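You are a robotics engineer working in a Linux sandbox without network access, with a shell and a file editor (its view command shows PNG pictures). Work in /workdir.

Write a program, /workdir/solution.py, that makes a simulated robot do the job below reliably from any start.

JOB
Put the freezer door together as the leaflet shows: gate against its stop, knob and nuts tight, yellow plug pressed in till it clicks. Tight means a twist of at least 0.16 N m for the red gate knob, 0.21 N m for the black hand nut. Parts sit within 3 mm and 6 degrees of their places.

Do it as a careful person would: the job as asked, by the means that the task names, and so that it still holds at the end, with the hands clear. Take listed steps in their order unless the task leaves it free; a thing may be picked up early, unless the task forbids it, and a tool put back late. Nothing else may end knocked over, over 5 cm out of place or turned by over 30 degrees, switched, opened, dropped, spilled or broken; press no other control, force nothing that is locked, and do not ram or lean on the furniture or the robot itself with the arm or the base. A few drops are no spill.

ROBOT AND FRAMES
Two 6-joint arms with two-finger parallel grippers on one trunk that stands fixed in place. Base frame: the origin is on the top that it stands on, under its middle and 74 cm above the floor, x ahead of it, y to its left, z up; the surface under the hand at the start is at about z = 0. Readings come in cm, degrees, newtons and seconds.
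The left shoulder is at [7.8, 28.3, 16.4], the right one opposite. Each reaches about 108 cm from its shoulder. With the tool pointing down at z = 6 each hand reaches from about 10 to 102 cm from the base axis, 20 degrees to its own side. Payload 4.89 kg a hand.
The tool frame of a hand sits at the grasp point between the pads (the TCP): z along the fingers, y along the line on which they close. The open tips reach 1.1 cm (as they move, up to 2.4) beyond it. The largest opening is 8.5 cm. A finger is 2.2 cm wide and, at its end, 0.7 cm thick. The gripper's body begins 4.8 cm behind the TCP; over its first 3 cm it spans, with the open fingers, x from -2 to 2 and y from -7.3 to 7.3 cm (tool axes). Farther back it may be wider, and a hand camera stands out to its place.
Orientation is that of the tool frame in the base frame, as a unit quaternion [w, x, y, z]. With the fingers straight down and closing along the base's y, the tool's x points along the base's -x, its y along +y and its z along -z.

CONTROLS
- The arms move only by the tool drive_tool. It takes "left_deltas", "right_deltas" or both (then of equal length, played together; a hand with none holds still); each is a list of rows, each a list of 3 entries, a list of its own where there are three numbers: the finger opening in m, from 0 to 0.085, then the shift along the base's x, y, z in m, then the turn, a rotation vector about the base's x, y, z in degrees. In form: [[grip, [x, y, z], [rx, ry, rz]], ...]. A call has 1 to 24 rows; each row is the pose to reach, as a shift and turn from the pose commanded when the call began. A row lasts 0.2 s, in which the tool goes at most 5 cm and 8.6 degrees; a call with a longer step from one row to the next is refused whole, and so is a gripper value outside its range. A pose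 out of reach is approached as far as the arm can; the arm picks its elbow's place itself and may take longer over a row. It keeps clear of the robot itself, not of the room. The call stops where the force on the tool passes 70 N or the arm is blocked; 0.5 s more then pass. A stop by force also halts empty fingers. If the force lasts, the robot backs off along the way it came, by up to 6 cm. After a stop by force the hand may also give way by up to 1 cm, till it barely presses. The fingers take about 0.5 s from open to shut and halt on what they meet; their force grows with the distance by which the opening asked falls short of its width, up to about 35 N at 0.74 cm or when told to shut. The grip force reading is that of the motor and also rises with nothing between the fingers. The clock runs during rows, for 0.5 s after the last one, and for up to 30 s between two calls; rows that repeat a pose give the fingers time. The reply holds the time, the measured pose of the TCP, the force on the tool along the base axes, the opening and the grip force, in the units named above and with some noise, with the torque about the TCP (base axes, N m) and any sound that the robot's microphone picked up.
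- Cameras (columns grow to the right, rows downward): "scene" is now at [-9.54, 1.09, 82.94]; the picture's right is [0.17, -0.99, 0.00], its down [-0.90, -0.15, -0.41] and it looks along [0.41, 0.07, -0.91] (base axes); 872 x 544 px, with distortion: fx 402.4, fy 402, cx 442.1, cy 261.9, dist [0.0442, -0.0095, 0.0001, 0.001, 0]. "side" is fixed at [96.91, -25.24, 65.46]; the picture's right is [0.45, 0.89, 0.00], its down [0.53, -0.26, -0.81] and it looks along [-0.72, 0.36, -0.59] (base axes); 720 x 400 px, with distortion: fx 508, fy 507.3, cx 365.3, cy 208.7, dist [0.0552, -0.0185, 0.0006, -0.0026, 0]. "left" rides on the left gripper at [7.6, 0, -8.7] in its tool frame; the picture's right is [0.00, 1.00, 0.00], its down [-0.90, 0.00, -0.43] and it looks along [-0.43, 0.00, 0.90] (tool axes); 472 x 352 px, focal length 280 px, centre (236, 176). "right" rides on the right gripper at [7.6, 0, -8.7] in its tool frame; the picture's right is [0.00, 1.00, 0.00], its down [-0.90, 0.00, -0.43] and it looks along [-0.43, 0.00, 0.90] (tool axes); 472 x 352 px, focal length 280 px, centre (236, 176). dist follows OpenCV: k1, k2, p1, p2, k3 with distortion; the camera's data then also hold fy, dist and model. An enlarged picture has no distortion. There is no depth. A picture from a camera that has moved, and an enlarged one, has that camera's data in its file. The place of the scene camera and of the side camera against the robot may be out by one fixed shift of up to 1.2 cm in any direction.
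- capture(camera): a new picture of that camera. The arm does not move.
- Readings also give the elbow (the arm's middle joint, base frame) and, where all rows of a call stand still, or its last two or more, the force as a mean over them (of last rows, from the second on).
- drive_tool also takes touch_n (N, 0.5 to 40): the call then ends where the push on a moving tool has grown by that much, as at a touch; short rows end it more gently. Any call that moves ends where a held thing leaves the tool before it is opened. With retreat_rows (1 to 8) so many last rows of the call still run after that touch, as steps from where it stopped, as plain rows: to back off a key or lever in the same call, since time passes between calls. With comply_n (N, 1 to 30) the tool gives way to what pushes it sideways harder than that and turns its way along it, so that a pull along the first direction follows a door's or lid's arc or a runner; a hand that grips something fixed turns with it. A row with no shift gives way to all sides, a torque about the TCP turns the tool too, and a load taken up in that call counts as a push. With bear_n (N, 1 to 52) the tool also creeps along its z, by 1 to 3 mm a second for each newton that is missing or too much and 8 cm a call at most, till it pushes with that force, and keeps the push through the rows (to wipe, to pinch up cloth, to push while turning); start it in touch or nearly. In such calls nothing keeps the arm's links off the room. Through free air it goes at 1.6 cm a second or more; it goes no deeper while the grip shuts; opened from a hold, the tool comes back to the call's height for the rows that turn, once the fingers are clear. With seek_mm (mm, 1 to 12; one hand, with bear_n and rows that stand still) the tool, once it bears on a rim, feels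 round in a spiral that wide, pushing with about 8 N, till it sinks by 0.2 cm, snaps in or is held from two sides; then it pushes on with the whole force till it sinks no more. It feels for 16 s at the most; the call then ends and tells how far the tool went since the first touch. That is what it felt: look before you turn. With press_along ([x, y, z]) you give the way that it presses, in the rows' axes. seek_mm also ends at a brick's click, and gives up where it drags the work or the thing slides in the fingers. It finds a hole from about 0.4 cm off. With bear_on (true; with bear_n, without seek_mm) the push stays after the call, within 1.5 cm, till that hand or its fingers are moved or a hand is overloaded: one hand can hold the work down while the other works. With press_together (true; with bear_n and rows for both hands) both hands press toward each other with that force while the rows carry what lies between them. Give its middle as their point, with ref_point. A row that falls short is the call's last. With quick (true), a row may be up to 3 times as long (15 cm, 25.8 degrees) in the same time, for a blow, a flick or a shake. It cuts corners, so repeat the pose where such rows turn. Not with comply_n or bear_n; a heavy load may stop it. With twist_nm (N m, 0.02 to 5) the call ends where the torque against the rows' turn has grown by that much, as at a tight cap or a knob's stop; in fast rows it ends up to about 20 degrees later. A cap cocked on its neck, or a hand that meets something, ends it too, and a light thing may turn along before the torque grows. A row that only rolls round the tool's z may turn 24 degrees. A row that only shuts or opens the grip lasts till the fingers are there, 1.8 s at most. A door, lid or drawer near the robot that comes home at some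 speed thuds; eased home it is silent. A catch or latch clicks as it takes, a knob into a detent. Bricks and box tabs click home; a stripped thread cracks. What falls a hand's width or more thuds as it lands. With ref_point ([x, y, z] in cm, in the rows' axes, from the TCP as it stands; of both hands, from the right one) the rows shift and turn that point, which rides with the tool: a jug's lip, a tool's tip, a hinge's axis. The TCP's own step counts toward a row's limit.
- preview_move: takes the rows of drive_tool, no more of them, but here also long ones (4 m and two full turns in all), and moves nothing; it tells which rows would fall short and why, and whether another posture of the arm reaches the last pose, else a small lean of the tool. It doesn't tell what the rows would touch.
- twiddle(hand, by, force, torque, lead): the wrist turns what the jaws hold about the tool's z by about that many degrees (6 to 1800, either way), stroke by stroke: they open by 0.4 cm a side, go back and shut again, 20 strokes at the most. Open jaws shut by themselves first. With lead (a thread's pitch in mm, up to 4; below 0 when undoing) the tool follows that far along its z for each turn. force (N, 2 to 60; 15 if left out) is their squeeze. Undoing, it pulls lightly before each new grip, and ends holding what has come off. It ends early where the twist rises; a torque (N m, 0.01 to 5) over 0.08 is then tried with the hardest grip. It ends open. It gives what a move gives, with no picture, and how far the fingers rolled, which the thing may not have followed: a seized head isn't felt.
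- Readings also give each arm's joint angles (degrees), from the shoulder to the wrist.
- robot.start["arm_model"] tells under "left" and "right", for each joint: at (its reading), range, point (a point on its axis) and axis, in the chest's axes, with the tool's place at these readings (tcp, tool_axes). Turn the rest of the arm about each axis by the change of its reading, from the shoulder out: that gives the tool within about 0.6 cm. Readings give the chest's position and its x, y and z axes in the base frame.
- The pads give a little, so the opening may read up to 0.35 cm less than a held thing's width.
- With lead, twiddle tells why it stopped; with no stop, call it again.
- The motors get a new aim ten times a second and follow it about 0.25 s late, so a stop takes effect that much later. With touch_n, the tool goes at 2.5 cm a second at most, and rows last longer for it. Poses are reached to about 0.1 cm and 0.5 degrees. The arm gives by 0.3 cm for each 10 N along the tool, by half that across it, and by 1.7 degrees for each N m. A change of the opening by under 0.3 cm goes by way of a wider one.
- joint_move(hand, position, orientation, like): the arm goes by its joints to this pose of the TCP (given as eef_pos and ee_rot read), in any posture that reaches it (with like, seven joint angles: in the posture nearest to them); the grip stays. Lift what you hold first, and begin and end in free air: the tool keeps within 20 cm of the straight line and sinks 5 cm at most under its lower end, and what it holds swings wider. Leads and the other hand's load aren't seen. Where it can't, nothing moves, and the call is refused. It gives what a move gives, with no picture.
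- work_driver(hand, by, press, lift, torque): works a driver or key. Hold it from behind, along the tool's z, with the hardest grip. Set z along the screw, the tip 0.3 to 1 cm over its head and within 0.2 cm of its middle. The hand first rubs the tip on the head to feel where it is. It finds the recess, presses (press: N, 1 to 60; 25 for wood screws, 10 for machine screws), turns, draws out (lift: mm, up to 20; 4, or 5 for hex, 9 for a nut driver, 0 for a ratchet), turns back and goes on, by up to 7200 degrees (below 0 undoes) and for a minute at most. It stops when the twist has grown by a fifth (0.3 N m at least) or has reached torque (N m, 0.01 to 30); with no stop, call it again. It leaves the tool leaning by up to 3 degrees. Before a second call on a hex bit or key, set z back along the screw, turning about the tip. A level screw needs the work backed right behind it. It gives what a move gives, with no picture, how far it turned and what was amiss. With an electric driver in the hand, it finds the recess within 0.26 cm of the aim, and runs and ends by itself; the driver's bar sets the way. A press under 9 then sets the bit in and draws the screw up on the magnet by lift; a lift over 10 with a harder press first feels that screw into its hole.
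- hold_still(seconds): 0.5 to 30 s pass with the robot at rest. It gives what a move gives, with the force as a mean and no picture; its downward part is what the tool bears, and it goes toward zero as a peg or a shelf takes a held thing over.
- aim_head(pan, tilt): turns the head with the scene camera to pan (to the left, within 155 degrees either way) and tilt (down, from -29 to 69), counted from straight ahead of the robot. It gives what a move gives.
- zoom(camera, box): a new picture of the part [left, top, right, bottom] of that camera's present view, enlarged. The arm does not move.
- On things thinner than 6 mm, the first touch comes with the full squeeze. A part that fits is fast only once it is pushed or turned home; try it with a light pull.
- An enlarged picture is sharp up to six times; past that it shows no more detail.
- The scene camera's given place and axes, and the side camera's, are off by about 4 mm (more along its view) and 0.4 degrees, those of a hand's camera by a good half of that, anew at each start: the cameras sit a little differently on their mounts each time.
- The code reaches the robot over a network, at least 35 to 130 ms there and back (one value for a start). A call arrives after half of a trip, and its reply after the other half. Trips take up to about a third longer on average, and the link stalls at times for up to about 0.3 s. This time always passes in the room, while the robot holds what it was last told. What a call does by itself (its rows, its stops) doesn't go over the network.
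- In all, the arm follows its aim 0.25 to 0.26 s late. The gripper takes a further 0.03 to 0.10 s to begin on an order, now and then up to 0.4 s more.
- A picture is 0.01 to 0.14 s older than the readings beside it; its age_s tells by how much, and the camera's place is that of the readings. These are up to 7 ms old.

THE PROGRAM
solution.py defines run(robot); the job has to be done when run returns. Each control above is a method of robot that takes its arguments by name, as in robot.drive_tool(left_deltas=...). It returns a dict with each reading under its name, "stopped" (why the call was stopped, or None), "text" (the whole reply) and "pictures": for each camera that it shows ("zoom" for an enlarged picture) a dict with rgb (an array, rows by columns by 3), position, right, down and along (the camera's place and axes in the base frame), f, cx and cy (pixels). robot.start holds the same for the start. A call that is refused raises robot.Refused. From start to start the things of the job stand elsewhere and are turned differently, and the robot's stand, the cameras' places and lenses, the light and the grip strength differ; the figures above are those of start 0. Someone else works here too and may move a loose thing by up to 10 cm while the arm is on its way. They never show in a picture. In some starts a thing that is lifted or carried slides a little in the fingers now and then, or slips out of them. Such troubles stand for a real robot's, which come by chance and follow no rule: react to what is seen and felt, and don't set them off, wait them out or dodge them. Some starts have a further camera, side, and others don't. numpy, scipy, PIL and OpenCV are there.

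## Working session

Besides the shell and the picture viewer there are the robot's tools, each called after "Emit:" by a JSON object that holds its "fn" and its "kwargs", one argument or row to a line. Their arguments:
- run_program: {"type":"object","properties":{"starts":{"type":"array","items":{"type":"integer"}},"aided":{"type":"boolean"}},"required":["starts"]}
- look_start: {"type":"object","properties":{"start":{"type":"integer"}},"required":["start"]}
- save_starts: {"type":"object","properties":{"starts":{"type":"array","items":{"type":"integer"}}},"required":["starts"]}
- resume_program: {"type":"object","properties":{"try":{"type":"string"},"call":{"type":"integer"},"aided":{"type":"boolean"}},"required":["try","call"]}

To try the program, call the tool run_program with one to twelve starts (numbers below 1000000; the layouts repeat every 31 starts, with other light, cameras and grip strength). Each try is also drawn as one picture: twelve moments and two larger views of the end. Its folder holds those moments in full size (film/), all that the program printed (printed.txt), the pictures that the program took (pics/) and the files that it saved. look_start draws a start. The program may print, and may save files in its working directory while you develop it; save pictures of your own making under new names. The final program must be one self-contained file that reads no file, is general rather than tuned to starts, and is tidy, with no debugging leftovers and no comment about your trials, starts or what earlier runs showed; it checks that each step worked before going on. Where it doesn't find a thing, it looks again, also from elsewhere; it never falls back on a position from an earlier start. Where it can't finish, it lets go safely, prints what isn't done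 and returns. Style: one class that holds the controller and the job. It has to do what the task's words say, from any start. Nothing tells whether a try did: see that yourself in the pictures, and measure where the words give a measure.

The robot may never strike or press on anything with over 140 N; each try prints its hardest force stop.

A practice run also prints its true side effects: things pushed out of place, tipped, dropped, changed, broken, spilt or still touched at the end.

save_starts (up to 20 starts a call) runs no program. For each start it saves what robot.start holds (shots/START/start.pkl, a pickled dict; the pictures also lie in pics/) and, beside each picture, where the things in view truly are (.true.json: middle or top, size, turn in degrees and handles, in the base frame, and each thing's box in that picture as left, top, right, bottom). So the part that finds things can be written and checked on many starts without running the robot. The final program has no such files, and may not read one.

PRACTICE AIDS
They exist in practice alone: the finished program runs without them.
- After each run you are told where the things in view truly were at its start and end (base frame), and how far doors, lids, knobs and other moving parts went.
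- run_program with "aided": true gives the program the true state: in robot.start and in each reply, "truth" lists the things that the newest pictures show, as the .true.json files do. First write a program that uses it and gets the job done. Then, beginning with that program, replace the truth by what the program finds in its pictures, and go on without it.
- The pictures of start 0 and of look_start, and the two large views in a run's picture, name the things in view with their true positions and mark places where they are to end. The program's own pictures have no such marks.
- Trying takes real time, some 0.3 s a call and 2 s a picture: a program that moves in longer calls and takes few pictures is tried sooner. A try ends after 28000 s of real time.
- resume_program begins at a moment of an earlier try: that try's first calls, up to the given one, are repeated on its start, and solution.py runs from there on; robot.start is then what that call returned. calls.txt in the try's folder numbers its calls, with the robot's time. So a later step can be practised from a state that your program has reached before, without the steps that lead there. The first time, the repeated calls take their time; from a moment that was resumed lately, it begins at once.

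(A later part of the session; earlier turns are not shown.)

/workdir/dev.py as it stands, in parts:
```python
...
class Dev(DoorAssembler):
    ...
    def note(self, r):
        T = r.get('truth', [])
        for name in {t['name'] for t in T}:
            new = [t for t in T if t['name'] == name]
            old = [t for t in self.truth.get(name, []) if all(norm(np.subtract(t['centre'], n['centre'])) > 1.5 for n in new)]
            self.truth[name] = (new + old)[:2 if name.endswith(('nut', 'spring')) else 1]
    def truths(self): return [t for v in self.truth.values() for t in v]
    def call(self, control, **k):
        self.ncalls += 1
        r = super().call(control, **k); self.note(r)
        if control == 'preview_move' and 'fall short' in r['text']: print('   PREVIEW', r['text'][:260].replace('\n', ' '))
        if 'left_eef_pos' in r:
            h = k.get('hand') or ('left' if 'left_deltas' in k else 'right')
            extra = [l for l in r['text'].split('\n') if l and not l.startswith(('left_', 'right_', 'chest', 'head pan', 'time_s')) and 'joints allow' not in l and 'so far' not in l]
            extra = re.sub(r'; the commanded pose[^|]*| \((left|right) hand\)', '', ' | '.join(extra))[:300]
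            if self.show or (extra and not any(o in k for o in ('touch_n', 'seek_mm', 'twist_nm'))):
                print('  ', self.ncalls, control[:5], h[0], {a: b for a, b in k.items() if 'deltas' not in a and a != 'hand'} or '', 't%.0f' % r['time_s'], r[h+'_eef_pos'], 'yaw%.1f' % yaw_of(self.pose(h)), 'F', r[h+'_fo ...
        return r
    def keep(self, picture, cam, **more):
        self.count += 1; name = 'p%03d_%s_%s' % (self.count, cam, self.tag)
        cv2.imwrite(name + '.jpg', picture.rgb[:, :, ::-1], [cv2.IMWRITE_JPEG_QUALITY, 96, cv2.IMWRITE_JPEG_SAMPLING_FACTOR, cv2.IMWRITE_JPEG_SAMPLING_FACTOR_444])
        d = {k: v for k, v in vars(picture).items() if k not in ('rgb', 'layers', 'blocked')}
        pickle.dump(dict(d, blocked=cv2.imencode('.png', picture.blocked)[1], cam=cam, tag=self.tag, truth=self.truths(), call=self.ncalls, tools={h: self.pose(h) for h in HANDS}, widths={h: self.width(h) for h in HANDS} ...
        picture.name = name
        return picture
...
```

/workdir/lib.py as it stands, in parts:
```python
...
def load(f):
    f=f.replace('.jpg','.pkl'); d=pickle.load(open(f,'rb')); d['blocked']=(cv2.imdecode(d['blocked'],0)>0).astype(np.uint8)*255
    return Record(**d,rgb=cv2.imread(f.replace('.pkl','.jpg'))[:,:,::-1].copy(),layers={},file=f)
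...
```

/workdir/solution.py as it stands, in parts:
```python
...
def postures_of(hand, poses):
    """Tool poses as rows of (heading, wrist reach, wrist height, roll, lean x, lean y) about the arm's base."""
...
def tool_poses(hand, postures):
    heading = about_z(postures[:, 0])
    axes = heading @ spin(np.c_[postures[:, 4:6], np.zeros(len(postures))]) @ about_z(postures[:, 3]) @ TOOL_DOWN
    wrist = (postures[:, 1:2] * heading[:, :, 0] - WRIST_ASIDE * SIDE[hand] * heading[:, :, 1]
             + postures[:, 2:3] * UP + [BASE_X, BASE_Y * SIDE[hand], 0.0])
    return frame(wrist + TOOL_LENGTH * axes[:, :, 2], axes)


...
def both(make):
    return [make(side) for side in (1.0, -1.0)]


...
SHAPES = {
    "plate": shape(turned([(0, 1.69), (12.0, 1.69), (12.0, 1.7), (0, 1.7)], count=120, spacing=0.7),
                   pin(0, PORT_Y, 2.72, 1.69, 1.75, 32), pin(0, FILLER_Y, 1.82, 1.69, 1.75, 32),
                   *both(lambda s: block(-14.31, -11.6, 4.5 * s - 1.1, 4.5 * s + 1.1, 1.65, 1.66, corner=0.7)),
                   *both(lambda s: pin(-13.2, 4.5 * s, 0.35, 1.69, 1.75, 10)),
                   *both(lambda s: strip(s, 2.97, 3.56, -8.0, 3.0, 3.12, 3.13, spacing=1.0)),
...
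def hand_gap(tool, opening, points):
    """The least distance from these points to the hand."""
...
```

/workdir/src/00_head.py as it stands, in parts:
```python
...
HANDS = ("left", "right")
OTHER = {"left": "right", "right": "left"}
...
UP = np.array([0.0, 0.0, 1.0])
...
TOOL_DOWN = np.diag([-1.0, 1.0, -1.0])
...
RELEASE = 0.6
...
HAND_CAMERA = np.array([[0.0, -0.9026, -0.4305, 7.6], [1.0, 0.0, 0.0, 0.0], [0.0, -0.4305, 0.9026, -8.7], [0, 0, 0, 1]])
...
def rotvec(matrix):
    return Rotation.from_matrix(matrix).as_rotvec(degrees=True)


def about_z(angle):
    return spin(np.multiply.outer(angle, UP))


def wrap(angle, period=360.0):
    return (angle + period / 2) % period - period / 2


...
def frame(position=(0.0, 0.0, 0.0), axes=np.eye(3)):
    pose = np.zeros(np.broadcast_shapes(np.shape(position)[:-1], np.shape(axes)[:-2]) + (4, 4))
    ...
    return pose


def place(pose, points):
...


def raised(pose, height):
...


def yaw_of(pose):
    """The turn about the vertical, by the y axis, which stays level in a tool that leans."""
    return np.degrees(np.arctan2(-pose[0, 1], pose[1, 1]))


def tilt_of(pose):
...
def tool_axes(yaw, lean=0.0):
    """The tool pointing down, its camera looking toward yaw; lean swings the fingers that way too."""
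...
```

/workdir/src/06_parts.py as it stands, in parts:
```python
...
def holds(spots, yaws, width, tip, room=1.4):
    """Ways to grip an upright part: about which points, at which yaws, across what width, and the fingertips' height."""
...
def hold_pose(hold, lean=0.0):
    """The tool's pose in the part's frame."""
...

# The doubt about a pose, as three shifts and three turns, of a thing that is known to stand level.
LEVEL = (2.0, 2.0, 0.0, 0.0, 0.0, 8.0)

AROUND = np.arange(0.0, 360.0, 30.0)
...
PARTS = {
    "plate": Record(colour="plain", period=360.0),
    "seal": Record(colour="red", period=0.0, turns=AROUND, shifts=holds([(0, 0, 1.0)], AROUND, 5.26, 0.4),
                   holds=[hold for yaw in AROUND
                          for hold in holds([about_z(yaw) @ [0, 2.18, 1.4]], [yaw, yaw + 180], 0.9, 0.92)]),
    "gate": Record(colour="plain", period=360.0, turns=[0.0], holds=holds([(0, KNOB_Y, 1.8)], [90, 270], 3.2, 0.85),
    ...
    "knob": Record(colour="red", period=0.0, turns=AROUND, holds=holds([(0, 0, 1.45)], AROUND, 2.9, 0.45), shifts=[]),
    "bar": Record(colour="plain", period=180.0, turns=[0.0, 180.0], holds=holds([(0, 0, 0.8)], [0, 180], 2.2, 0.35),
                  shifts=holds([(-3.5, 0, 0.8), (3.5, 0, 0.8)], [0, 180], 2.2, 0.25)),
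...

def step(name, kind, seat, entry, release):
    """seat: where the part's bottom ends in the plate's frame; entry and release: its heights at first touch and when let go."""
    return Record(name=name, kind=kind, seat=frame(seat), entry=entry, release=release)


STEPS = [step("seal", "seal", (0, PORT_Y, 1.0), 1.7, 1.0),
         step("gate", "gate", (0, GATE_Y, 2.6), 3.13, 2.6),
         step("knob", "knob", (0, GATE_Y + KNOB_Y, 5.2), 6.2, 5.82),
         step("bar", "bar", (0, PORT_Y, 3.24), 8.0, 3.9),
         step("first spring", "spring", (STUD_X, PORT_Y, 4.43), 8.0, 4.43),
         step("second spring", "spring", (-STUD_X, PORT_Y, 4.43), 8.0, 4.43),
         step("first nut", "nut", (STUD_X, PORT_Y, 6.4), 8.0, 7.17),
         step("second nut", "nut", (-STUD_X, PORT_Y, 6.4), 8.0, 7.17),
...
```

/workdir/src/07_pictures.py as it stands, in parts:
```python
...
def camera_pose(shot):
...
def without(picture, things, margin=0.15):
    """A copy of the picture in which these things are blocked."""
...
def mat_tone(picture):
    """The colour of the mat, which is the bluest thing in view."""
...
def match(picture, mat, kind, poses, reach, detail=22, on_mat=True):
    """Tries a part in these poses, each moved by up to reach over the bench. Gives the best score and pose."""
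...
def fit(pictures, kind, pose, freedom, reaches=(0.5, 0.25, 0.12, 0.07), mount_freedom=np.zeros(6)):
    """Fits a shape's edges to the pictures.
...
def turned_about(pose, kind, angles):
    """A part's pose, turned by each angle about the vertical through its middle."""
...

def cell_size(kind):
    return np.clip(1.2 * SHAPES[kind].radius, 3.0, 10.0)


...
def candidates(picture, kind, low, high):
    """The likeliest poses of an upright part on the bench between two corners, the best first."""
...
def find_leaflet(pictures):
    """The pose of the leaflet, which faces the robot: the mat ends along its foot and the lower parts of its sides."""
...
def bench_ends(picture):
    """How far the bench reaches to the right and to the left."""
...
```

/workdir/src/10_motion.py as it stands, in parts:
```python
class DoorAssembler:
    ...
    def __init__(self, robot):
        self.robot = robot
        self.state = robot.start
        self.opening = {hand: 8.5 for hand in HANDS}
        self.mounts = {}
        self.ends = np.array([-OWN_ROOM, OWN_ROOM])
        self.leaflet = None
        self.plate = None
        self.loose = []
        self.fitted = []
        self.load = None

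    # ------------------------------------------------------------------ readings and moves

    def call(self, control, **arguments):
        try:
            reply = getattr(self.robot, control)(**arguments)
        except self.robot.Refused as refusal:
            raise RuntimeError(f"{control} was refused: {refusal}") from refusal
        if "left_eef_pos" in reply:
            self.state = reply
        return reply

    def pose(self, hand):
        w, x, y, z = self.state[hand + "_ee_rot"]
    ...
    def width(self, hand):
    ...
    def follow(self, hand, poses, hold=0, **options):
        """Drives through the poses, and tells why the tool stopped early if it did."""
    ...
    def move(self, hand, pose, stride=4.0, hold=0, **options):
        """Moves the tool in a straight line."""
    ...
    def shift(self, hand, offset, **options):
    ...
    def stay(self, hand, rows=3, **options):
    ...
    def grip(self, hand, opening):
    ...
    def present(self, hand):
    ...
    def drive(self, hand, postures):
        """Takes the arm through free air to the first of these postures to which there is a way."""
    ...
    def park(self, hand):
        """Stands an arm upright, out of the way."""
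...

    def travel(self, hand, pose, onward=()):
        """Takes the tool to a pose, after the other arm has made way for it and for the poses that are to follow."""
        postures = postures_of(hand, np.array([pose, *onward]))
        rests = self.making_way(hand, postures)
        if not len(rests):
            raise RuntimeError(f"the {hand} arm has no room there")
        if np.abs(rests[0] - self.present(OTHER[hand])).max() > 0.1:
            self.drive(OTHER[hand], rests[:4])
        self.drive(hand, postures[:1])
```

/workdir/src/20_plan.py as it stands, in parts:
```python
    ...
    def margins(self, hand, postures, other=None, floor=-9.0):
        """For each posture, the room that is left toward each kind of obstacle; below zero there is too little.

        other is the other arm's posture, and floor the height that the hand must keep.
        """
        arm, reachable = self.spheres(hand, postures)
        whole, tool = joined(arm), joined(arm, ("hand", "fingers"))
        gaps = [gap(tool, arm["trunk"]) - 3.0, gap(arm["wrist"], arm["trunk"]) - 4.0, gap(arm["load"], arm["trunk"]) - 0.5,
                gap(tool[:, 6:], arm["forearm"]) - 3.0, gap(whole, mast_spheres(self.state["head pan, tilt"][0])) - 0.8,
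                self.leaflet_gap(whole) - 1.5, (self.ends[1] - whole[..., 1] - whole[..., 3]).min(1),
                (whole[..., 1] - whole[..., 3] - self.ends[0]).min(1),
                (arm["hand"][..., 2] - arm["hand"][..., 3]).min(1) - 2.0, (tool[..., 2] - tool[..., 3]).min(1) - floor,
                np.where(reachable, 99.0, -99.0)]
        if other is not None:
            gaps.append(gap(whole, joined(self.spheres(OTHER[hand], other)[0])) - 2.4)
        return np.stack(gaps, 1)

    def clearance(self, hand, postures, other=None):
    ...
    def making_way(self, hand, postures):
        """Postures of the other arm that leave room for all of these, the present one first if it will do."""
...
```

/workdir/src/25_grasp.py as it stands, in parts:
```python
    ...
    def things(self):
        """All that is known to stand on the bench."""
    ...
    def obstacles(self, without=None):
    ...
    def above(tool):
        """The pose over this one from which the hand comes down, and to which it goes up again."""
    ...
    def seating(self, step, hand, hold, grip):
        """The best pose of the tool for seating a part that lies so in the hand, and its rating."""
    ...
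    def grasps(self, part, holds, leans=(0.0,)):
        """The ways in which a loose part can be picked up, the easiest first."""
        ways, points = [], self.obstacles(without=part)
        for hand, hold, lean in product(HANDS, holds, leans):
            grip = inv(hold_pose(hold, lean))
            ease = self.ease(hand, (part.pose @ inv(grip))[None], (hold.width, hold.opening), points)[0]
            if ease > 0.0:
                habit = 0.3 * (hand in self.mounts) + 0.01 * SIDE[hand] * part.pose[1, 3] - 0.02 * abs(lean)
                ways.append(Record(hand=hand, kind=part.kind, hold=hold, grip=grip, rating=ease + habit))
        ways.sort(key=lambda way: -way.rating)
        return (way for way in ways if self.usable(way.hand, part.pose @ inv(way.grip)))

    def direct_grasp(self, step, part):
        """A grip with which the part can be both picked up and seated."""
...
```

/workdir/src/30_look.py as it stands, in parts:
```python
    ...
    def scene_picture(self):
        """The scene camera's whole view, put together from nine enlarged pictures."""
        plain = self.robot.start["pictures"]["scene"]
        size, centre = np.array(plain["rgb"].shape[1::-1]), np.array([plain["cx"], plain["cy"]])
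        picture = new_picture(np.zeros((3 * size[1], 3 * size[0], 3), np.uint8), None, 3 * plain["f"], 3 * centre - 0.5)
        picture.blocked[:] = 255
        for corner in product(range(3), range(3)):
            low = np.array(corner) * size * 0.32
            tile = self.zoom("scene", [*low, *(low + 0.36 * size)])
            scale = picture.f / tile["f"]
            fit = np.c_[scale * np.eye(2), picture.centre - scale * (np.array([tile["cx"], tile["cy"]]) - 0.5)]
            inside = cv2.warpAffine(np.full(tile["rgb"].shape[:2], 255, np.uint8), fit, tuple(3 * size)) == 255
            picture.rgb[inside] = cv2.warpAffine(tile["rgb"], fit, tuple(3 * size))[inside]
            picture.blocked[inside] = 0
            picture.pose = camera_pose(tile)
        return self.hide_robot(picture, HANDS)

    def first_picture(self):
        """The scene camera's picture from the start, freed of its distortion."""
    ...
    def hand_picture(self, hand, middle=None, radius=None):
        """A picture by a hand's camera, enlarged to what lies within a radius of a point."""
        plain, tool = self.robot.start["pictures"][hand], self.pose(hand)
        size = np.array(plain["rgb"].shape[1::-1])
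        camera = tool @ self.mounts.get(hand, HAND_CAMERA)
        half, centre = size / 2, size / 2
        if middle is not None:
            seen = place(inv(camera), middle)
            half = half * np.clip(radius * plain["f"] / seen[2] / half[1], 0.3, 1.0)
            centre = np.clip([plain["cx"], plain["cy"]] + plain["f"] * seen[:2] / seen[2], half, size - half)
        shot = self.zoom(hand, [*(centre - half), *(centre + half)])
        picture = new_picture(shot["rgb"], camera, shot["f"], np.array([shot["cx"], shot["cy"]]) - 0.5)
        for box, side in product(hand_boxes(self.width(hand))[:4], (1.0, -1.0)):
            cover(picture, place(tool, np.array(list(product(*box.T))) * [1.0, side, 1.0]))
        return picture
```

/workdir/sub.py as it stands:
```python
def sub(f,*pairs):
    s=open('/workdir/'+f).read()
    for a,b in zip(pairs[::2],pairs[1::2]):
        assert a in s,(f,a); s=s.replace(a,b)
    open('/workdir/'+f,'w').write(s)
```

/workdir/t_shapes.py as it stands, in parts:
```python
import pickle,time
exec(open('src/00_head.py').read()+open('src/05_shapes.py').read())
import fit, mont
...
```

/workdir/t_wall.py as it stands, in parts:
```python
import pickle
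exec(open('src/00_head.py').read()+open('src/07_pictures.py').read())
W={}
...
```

```bash
cd /workdir && cat > src/35_find.py <<'EOF'

    # ------------------------------------------------------------------ finding things

    def missing(self, kind):
        known = self.loose + self.fitted + ([] if self.load is None else [self.load])
        return sum(step.kind == kind for step in STEPS) - sum(part.kind == kind for part in known)

    def bench_view(self, picture, sought=None):
        """The picture without the leaflet and without all else that is known, but for one part."""
        picture = without(picture, [Record(kind="leaflet", pose=self.leaflet)], 1.5)
        return without(picture, [thing for thing in self.things() if thing is not sought], 0.3)

    def bench_corners(self):
        return np.array([-7.0, self.ends[0] + 1.0]), np.array([60.0, self.ends[1] - 1.0])

    def collect(self, picture):
        """Notes the missing parts that a picture shows, the clear cases first."""
        for least, kind in product((0.5, 0.2), SEARCH_ORDER):
            if self.missing(kind):
                found = [part for part in candidates(self.bench_view(picture), kind, *self.bench_corners())
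                         if part.score > least and all(kind != other.kind or distance(part.pose, other.pose) > 2.0
                                                       for other in self.mistaken)]
                self.loose += found[:self.missing(kind)]

    def overview(self):
        for hand in HANDS:
            self.park(hand)
        return self.scene_picture()

    def survey(self):
        """Finds the leaflet, the bench's ends, the plate and the parts."""
        first = self.first_picture()
        self.leaflet = find_leaflet([first])
        scene = self.overview()
        self.ends = bench_ends(scene)
        self.leaflet = find_leaflet([first, scene])
        plates = candidates(without(scene, [Record(kind="leaflet", pose=self.leaflet)], 1.5), "plate", *self.bench_corners())
        if not plates:
            raise RuntimeError("the plate is not in sight")
        self.plate = plates[0].pose
        for hand in HANDS:
            self.calibrate(hand)
        self.scene_shift = frame((self.plate - plates[0].pose)[:3, 3])
        scene.pose = self.scene_shift @ scene.pose
        self.collect(scene)

    def calibrate(self, hand):
        """Measures the plate, and with it how the hand's camera sits, from four sides."""
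        over = postures_of(hand, frame(self.plate[:3, 3] + 17.0 * UP, tool_axes(0.0))[None])[0]
        views = []
        for roll, rise in ((-120.0, 0.0), (-40.0, 8.0), (40.0, 0.0), (120.0, 8.0)):
            posture = over + [0.0, 0.0, rise, roll - over[3], 0.0, 0.0]
            if len(self.making_way(hand, posture[None])):
                self.travel(hand, tool_poses(hand, posture[None])[0])
                views.append(self.hand_picture(hand))
        if len(views) < 3:
            raise RuntimeError(f"the {hand} hand can't look at the plate")
        turns = turned_about(self.plate, "plate", np.arange(-6.0, 7.0, 2.0))
        guess = match(views[1], mat_tone(views[1]), "plate", turns, 3.0, 50)
        measured = fit(views, "plate", guess.pose, LEVEL, (0.9, 0.5, 0.25, 0.12, 0.07), MOUNT_DOUBT)
        if measured.agree < 0.65:
            raise RuntimeError("the plate doesn't look as it should")
        self.plate, self.mounts[hand] = measured.pose, self.mounts[hand] @ measured.mount

    def look_at(self, hand, part):
        """Measures a loose part from above, or finds it nearby if it has been moved. Gives its pose, or None."""
        body = SHAPES[part.kind]
        middle = place(part.pose, body.middle)
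        for radius, reach in ((body.radius + 4.0, 9.0), (30.0, 18.0)):
            picture = self.bench_view(self.hand_picture(hand, middle, radius), part)
            for guess in candidates(picture, part.kind, middle[:2] - reach, middle[:2] + reach)[:1]:
                measured = fit([picture], part.kind, guess.pose, LEVEL, (0.15, 0.07))
                self.trace("look", guess, measured)
                if guess.score > 0.38 and measured.agree > 0.55:
                    return like(measured.pose, part.kind, part.pose)
        return None

    def measure_plate(self, picture):
        """Brings the plate's pose up to date from a hand's picture."""
        picture = without(picture, self.things()[1:len(self.fitted) + 1], 0.2)
        measured = fit([picture], "plate", self.plate, LEVEL)
        self.trace("plate", measured)
        if measured.agree < 0.55:
            turns = turned_about(self.plate, "plate", np.arange(-30.0, 31.0, 3.0))
            measured = fit([picture], "plate", match(picture, mat_tone(picture), "plate", turns, 11.0, 40).pose, LEVEL)
            self.trace("plate", measured)
        if measured.agree < 0.55:
            raise RuntimeError("the plate is not where it was")
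        self.plate = measured.pose

    def measure_load(self, picture):
        """Brings up to date how the part lies in the fingers, between which it can slide and swing."""
        picture = Record(**{**vars(picture), "pose": self.mounts[self.load.hand]})
        measured = fit([picture], self.load.kind, self.load.grip, IN_FINGERS, (0.3, 0.15, 0.07))
        self.trace("load", measured)
EOF
cat > src/40_handle.py <<'EOF'

    # ------------------------------------------------------------------ picking and placing

    def held(self):
        """The part in the hand."""
        return Record(kind=self.load.kind, pose=self.pose(self.load.hand) @ self.load.grip)

    def plan(self, step, part):
        """A grip for a part, and where to set it down on the way if no grip reaches both it and its seat."""
        way = self.direct_grasp(step, part)
        if way is not None:
            return way, None
        for way in islice(self.grasps(part, PARTS[part.kind].holds + PARTS[part.kind].shifts, LEANS), 6):
            stopover = self.stopover(step, way, part)
            if stopover is not None:
                return way, stopover
        raise RuntimeError(f"there is no way to take hold of the {part.kind}")

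    def fetch(self, step):
        """Takes the step's part in a grip that can seat it."""
        for _ in range(8):
            if not any(part.kind == step.kind for part in self.loose):
                self.collect(self.overview())
            part = next((part for part in self.loose if part.kind == step.kind), None)
            if part is None:
                raise RuntimeError(f"the {step.kind} is not in sight")
            way, stopover = self.plan(step, part)
            tool = part.pose @ inv(way.grip)
            self.travel(way.hand, self.above(tool), [tool], way.hold.opening)
            pose = self.look_at(way.hand, part)
            if pose is None:
                self.forget(part)
                self.mistaken.append(part)
                continue
            part.pose = pose
            if self.within_reach(way, part):
                self.pick(way, part)
                if stopover is None:
                    return
                self.set_down(stopover)
        raise RuntimeError(f"the {step.kind} could not be picked up")

    def forget(self, part):
        self.loose = [other for other in self.loose if other is not part]

    def within_reach(self, way, part):
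        """Whether the hand can go down on a part from where it is."""
        tool, here = part.pose @ inv(way.grip), self.pose(way.hand)
        postures = postures_of(way.hand, np.array([tool, self.above(tool)]))
        return (distance(self.above(tool), here) < 2.5 and angle_between(tool, here) < 12.0
                and self.clearance(way.hand, postures, self.present(OTHER[way.hand])).min() > -0.3
                and hand_gap(tool, way.hold.opening, self.obstacles(without=part)) > 0.0)

    def pick(self, way, part):
        hand, tool = way.hand, part.pose @ inv(way.grip)
        top = place(part.pose, SHAPES[part.kind].cloud)[:, 2].max()
        self.move(hand, self.above(tool))
        self.move(hand, raised(tool, top - way.hold.tip + 1.0), hold=1)
        if self.move(hand, tool, stride=0.4, hold=1, touch_n=5.0):
            raise RuntimeError(f"the fingers met something over the {part.kind}")
        self.grip(hand, 0.0)
        if abs(self.width(hand) - way.hold.width) > min(0.3, 0.5 * way.hold.width):
            raise RuntimeError(f"the fingers did not close on the {part.kind}")
        offset = (inv(self.pose(hand)) @ tool)[:3, 3] * [1.0, 0.0, 1.0]
        self.load = Record(hand=hand, kind=part.kind, hold=way.hold, grip=frame(offset) @ way.grip)
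        self.forget(part)
        self.trace("gripped")
        if self.move(hand, self.above(tool), stride=2.5):
            raise RuntimeError(f"the {part.kind} did not come up")
        self.trace("lifted")

    def let_go(self, hand):
        """Opens the fingers just enough, and goes straight up."""
        self.load = None
        self.grip(hand, self.width(hand) + RELEASE + 0.2)
        self.shift(hand, 2.0 * UP, stride=0.7)
        self.move(hand, self.above(raised(self.pose(hand), -2.0)), hold=1)

    def set_down(self, pose):
        hand, kind = self.load.hand, self.load.kind
        self.travel(hand, self.above(pose @ inv(self.load.grip)), [pose @ inv(self.load.grip)])
        self.measure_load(self.hand_picture(hand))
        tool = pose @ inv(self.load.grip)
        self.move(hand, raised(tool, 1.5))
        self.move(hand, raised(tool, -0.4), stride=0.2, touch_n=3.0)
        self.let_go(hand)
        self.loose.insert(0, Record(kind=kind, pose=pose))

    def line_up(self, step):
        """Brings the part over its seat. Gives the tool's pose for seating it, from a fresh look at both."""
        hand = self.load.hand
        for _ in range(3):
            tool = self.seating(step, hand, self.load.hold, self.load.grip)[0]
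            if tool is None:
                raise RuntimeError(f"the {step.kind} can't be seated in this grip")
            seat = inv(self.plate) @ tool @ self.load.grip
            self.travel(hand, self.above(tool), [tool])
            picture = self.hand_picture(hand)
            self.measure_load(picture)
            self.measure_plate(without(picture, [self.held()], 0.3))
            aim = self.plate @ seat @ inv(self.load.grip)
            if distance(aim, tool) < 1.0 and angle_between(aim, tool) < 4.0:
                return aim
        raise RuntimeError(f"the {step.kind} could not be lined up")

    def seat(self, step):
        """Lowers the part till it touches, and feels for the hole if it stands on a rim."""
        hand = self.load.hand
        tool = frame(self.plate[:3, 1] * step.short) @ self.line_up(step)
        self.move(hand, self.above(tool))
        if self.move(hand, raised(tool, step.entry - step.release + 0.5), stride=0.5, hold=1, touch_n=6.0):
            raise RuntimeError(f"the {step.kind} met something over its seat")
        self.move(hand, raised(tool, -0.3), stride=0.2, touch_n=4.0)
        self.trace("touched", step)
        if self.held().pose[2, 3] > step.release + 0.17:
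            self.stay(hand, 3, bear_n=7.0, seek_mm=4.0)
            self.trace("sought", step)
        if self.held().pose[2, 3] > step.release + 0.17:
            raise RuntimeError(f"the {step.kind} does not go in")
EOF
cat > src/50_finish.py <<'EOF'

    # ------------------------------------------------------------------ pushing, screwing and pressing home

    def push_gate(self, hand):
        """Slides the gate, held by its block or by its knob, against the stop."""
        if not self.shift(hand, -1.0 * self.plate[:3, 1], stride=0.1, touch_n=5.0):
            raise RuntimeError("the gate did not meet its stop")
        self.trace("pushed")

    def twist(self, hand):
        return self.state[hand + "_moment"][2]

    def roll(self, hand, angle, sink=0.0, **options):
        """Sets the fingers, then sinks a little and rolls the tool, clockwise from above, which tightens."""
        here, steps = self.pose(hand), np.linspace(0.0, angle, int(abs(angle) / 23.0) + 2)
        return self.follow(hand, np.array([here, *(raised(here, -sink) @ frame(axes=about_z(steps)))]), **options)

    def roll_range(self, hand, tool):
        """The rolls between which the hand can turn about this pose, after the other arm has made way."""
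        posture, rolls = postures_of(hand, tool[None])[0], np.arange(-150.0, 151.0, 10.0)
        postures = posture + np.outer(rolls - posture[3], [0, 0, 0, 1, 0, 0])
        rests = self.making_way(hand, postures[self.clearance(hand, postures) > 0.0])
        if len(rests) and np.abs(rests[0] - self.present(OTHER[hand])).max() > 0.1:
            self.drive(OTHER[hand], rests[:4])
        clear = self.clearance(hand, postures, self.present(OTHER[hand])) > 0.0
        stretch = np.cumsum(~clear)
        rolls = rolls[clear & (stretch == stretch[np.argmin(np.abs(rolls - posture[3]) + 999.0 * ~clear)])]
        if len(rolls) < 5:
            raise RuntimeError("there is no room to turn the hand")
        return rolls.min(), rolls.max()

    def screw(self, step, hand):
        """Runs a knob or nut down its thread, stroke by stroke with a light grip, and tightens it."""
        hold = PARTS[step.kind].holds[0]
        self.load = None
        self.grip(hand, hold.width + 0.9)
        position = (self.plate @ step.seat @ hold_pose(hold))[:3, 3] + 0.1 * UP
        low, high = self.roll_range(hand, frame(position, tool_axes(yaw_of(self.pose(hand)))))
        turned = 0.0
        while turned < 10 * 360.0:
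            self.opening[hand] = hold.width + 0.9
            self.roll(hand, self.present(hand)[3] - high)
            self.move(hand, frame(position, tool_axes(yaw_of(self.pose(hand)))), hold=1)
            self.opening[hand] = hold.width - 0.45
            stopped = self.roll(hand, high - low, 0.1, twist_nm=0.12)
            turned += high - self.present(hand)[3]
            self.trace("stroke", turned)
            if stopped and self.tighten(step, hand, hold, low):
                return
        raise RuntimeError(f"the {step.kind} does not take the thread")

    def tighten(self, step, hand, hold, low):
        """Turns on by small steps with the hardest grip. Tells whether the twist has reached what is asked."""
        self.opening[hand] = hold.width + 0.9
        self.roll(hand, min(self.present(hand)[3] - low - 40.0, 0.0))
        idle = np.mean([self.stay(hand, 3)[hand + "_moment"][2] for _ in range(2)])
        self.grip(hand, 0.0)
        twists = [0.0]
        for _ in range(16):
            self.roll(hand, 2.0 if twists[-1] < 0.1 else 0.8, hold=2)
            twists.append(self.twist(hand) - idle)
            if twists[-1] > step.twist + 0.12:
                break
        self.trace("twists", twists)
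        return max(twists[-1] - 0.06, np.median(twists[-5:])) > step.twist + 0.03

    def press_plug(self, step, hand):
        for force in (15.0, 30.0):
            if "snap" not in self.heard:
                self.stay(hand, 6, bear_n=force)
        if "snap" not in self.heard:
            raise RuntimeError("the plug did not click")
EOF
cat > src/60_job.py <<'EOF'

    # ------------------------------------------------------------------ the job

    def inspect(self, step, hand):
        """Checks by a picture that a part sits in its place."""
        picture = self.hand_picture(hand)
        self.measure_plate(without(picture, [Record(kind=step.kind, pose=self.plate @ step.seat)], 0.2))
        self.trace("inspect", step, picture)

    def assemble(self, step):
        self.heard = ""
        if self.load is None:
            self.fetch(step)
        hand = self.load.hand
        self.seat(step)
        if step.twist:
            self.screw(step, hand)
        if step.kind in ("gate", "knob"):
            self.push_gate(hand)
        if step.kind == "plug":
            self.press_plug(step, hand)
        self.let_go(hand)
        self.inspect(step, hand)
        self.fitted.append(Record(kind=step.kind, pose=step.seat))

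    def work(self):
        self.survey()
        for step in STEPS:
            self.assemble(step)
        for hand in HANDS:
            self.park(hand)
EOF
cat > /tmp/e.py <<'EOF'
from sub import sub
sub('src/00_head.py',
'''def yaw_of(pose):''','''def distance(first, second):
    return norm((first - second)[:3, 3])


def angle_between(first, second):
    return norm(rotvec(first[:3, :3] @ second[:3, :3].T))


def yaw_of(pose):''')
sub('src/06_parts.py',
'''# The doubt about a pose, as three shifts and three turns, of a thing that is known to stand level.
LEVEL = (2.0, 2.0, 0.0, 0.0, 0.0, 8.0)
''','''# The doubt about a pose, as three shifts and three turns: of a thing that stands level, of one between the fingers
# (along the tool's axes), and of a hand's camera on its mount.
LEVEL = (2.0, 2.0, 0.0, 0.0, 0.0, 8.0)
IN_FINGERS = (0.3, 0.02, 0.3, 0.3, 8.0, 0.3)
MOUNT_DOUBT = (0.4, 0.4, 0.4, 0.5, 0.5, 0.5)

LEANS = (0.0, 20.0, -20.0, 35.0, -35.0, 45.0, -45.0)
SEARCH_ORDER = ("seal", "plug", "knob", "nut", "neck", "gate", "bar", "chute", "spring")
''',
'holds=holds([(0, 0, 0.8)], [0, 180], 2.2, 0.35)','holds=holds([(0, 0, 0.9)], [0, 180], 2.2, 0.6)',
'def step(name, kind, seat, entry, release):','def step(name, kind, seat, entry, release, short=0.0, twist=0.0):',
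'entry=entry, release=release)','entry=entry, release=release, short=short, twist=twist)',
'3.13, 2.6)','3.13, 2.6, short=0.3)','6.2, 5.82)','6.2, 5.82, twist=0.16)','8.0, 7.17)','8.0, 7.17, twist=0.21)','8.0, 3.9)','8.0, 3.6)')
sub('src/07_pictures.py','''def cell_size(kind):''','''def like(pose, kind, other):
    """Of the poses in which a part looks the same, the one that is turned most like another."""
    turn, period = yaw_of(other) - yaw_of(pose), PARTS[kind].period
    return turned_about(pose, kind, turn - wrap(turn, period) if period else turn)


def cell_size(kind):''')
sub('src/10_motion.py',
'self.mounts = {}','self.mounts = {hand: HAND_CAMERA for hand in HANDS}\n        self.scene_shift = np.eye(4)',
'        self.load = None\n','        self.load = None\n        self.mistaken = []\n        self.heard = ""\n\n    def trace(self, *things):\n        pass\n',
'''            self.state = reply
''','''            self.state = reply
            self.heard += reply["text"].partition("heard")[2].partition("\\n")[0]
''',
'def travel(self, hand, pose, onward=()):','def travel(self, hand, pose, onward=(), opening=None):',
'''        self.drive(hand, postures[:1])''','''        if opening is not None:
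            self.opening[hand] = opening
        self.drive(hand, postures[:1])''')
sub('src/20_plan.py','(tool[..., 2] - tool[..., 3]).min(1) - floor,','(tool[..., 2] - tool[..., 3] - 5.0 * (tool[..., 0] > 56.0)).min(1) - floor,')
sub('src/25_grasp.py','0.3 * (hand in self.mounts) + ','')
sub('src/30_look.py','self.mounts.get(hand, HAND_CAMERA)','self.mounts[hand]','picture.pose = camera_pose(tile)','picture.pose = self.scene_shift @ camera_pose(tile)')
EOF
PYTHONPATH=. python3 /tmp/e.py
cat >> dev.py <<'EOF'
    def near_truth(self, kind, pose):
        m = place(pose, SHAPES[kind].middle); T = [t for t in self.truths() if t['name'].endswith(kind)]
        if not T: return 'no truth'
        t = min(T, key=lambda t: norm(t['centre'] - m))
        return 'err%s yaw%.0f tilt%s' % (m - t['centre'], wrap(yaw_of(pose) - t['yaw'], PARTS[kind].period) if PARTS[kind].period else 0, t['tilt'])
    def trace(self, what, *a):
        pre = '%4d %-7s' % (self.ncalls, what)
        if what == 'look': print(pre, 's%.2f a%.2f v%.2f' % (a[0].score, a[1].agree, a[1].seen), a[1].pose[:2, 3], self.near_truth(a[1].kind, a[1].pose))
        elif what == 'plate': print(pre, 'a%.2f v%.2f' % (a[0].agree, a[0].seen), 'moved', (a[0].pose - self.plate)[:2, 3], '%.2f' % wrap(yaw_of(a[0].pose) - yaw_of(self.plate)))
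        elif what == 'load':
            m = SHAPES[self.load.kind].middle
            print(pre, 'a%.2f v%.2f' % (a[0].agree, a[0].seen), 'd', place(a[0].pose, m) - place(self.load.grip, m), rotvec(a[0].pose[:3, :3] @ self.load.grip[:3, :3].T), 'w', self.width(self.load.hand), self.near_truth(self.load.kind, self.held().pose))
        elif what in ('gripped', 'lifted'):
            self.tag = self.load.kind + '_' + what; p = self.hand_picture(self.load.hand); self.tag = self.load.kind
            self.trace('load', fit([Record(**{**vars(p), 'pose': self.mounts[self.load.hand]})], self.load.kind, self.load.grip, IN_FINGERS, (0.3, 0.15, 0.07)))
        elif what in ('touched', 'sought'): print(pre, (inv(self.plate @ a[0].seat) @ self.held().pose)[:3, 3], 'z%.2f' % self.held().pose[2, 3], self.force(self.load.hand))
        elif what == 'pushed': print(pre, (inv(self.plate) @ self.held().pose)[:3, 3] if self.load else '')
        elif what == 'stroke':
            h = self.last; print('(%.0f F%.0f g%.0f M%.2f)' % (a[0], norm(self.force(h)), self.state[h + '_gripper_force'], self.twist(h)), end=' ')
        elif what == 'twists': print(pre, np.array(a[0]))
        elif what == 'inspect':
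            st, p = a; seat = self.plate @ st.seat; r = fit([p], st.kind, seat, (.3, .3, .3, 3, 3, 3), (0.3, 0.15, 0.07))
            print(pre, st.name, 'a%.2f v%.2f' % (r.agree, r.seen), (inv(seat) @ r.pose)[:3, 3], 'tilt%.1f' % tilt_of(r.pose), self.near_truth(st.kind, seat), self.heard, 't%.0f real%.0f' % (self.state['time_s'], time.time() - self.t0))
        else: print(pre, *a)
    def assemble(self, step):
        self.tag = step.kind; return super().assemble(step)
    def pick(self, way, part):
        print('%4d PICK' % self.ncalls, part.kind, way.hand, 'lean%.0f' % tilt_of(part.pose @ inv(way.grip) @ frame(axes=TOOL_DOWN)), 'w%.1f' % way.hold.width); return super().pick(way, part)
EOF
python3 - <<'EOF'
import sys; sys.path.insert(0,'/workdir')
from sub import sub
sub('dev.py',"            extra = [l for l","            self.last = h\n            extra = [l for l", "mounts=dict(self.mounts), **more", "mounts=dict(self.mounts), plate=self.plate, fitted=self.fitted, load=self.load, **more")
EOF
cat > exp.py <<'EOF'
def run(robot):
    d = Dev(robot)
    try: d.work()
    except RuntimeError as e:
        print('FAILED', e, d.ncalls); d.tag = 'fail'
        for h in HANDS: d.hand_picture(h)
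        d.keep(d.first_picture(), 'first'); r = robot.capture(camera='scene'); d.note(r)
        print([(t['name'].split()[-1], t['centre'], t['tilt']) for t in d.truths() if t['tilt']])
EOF
./mk.sh && wc -l solution.py
```

```text
1413 solution.py
```

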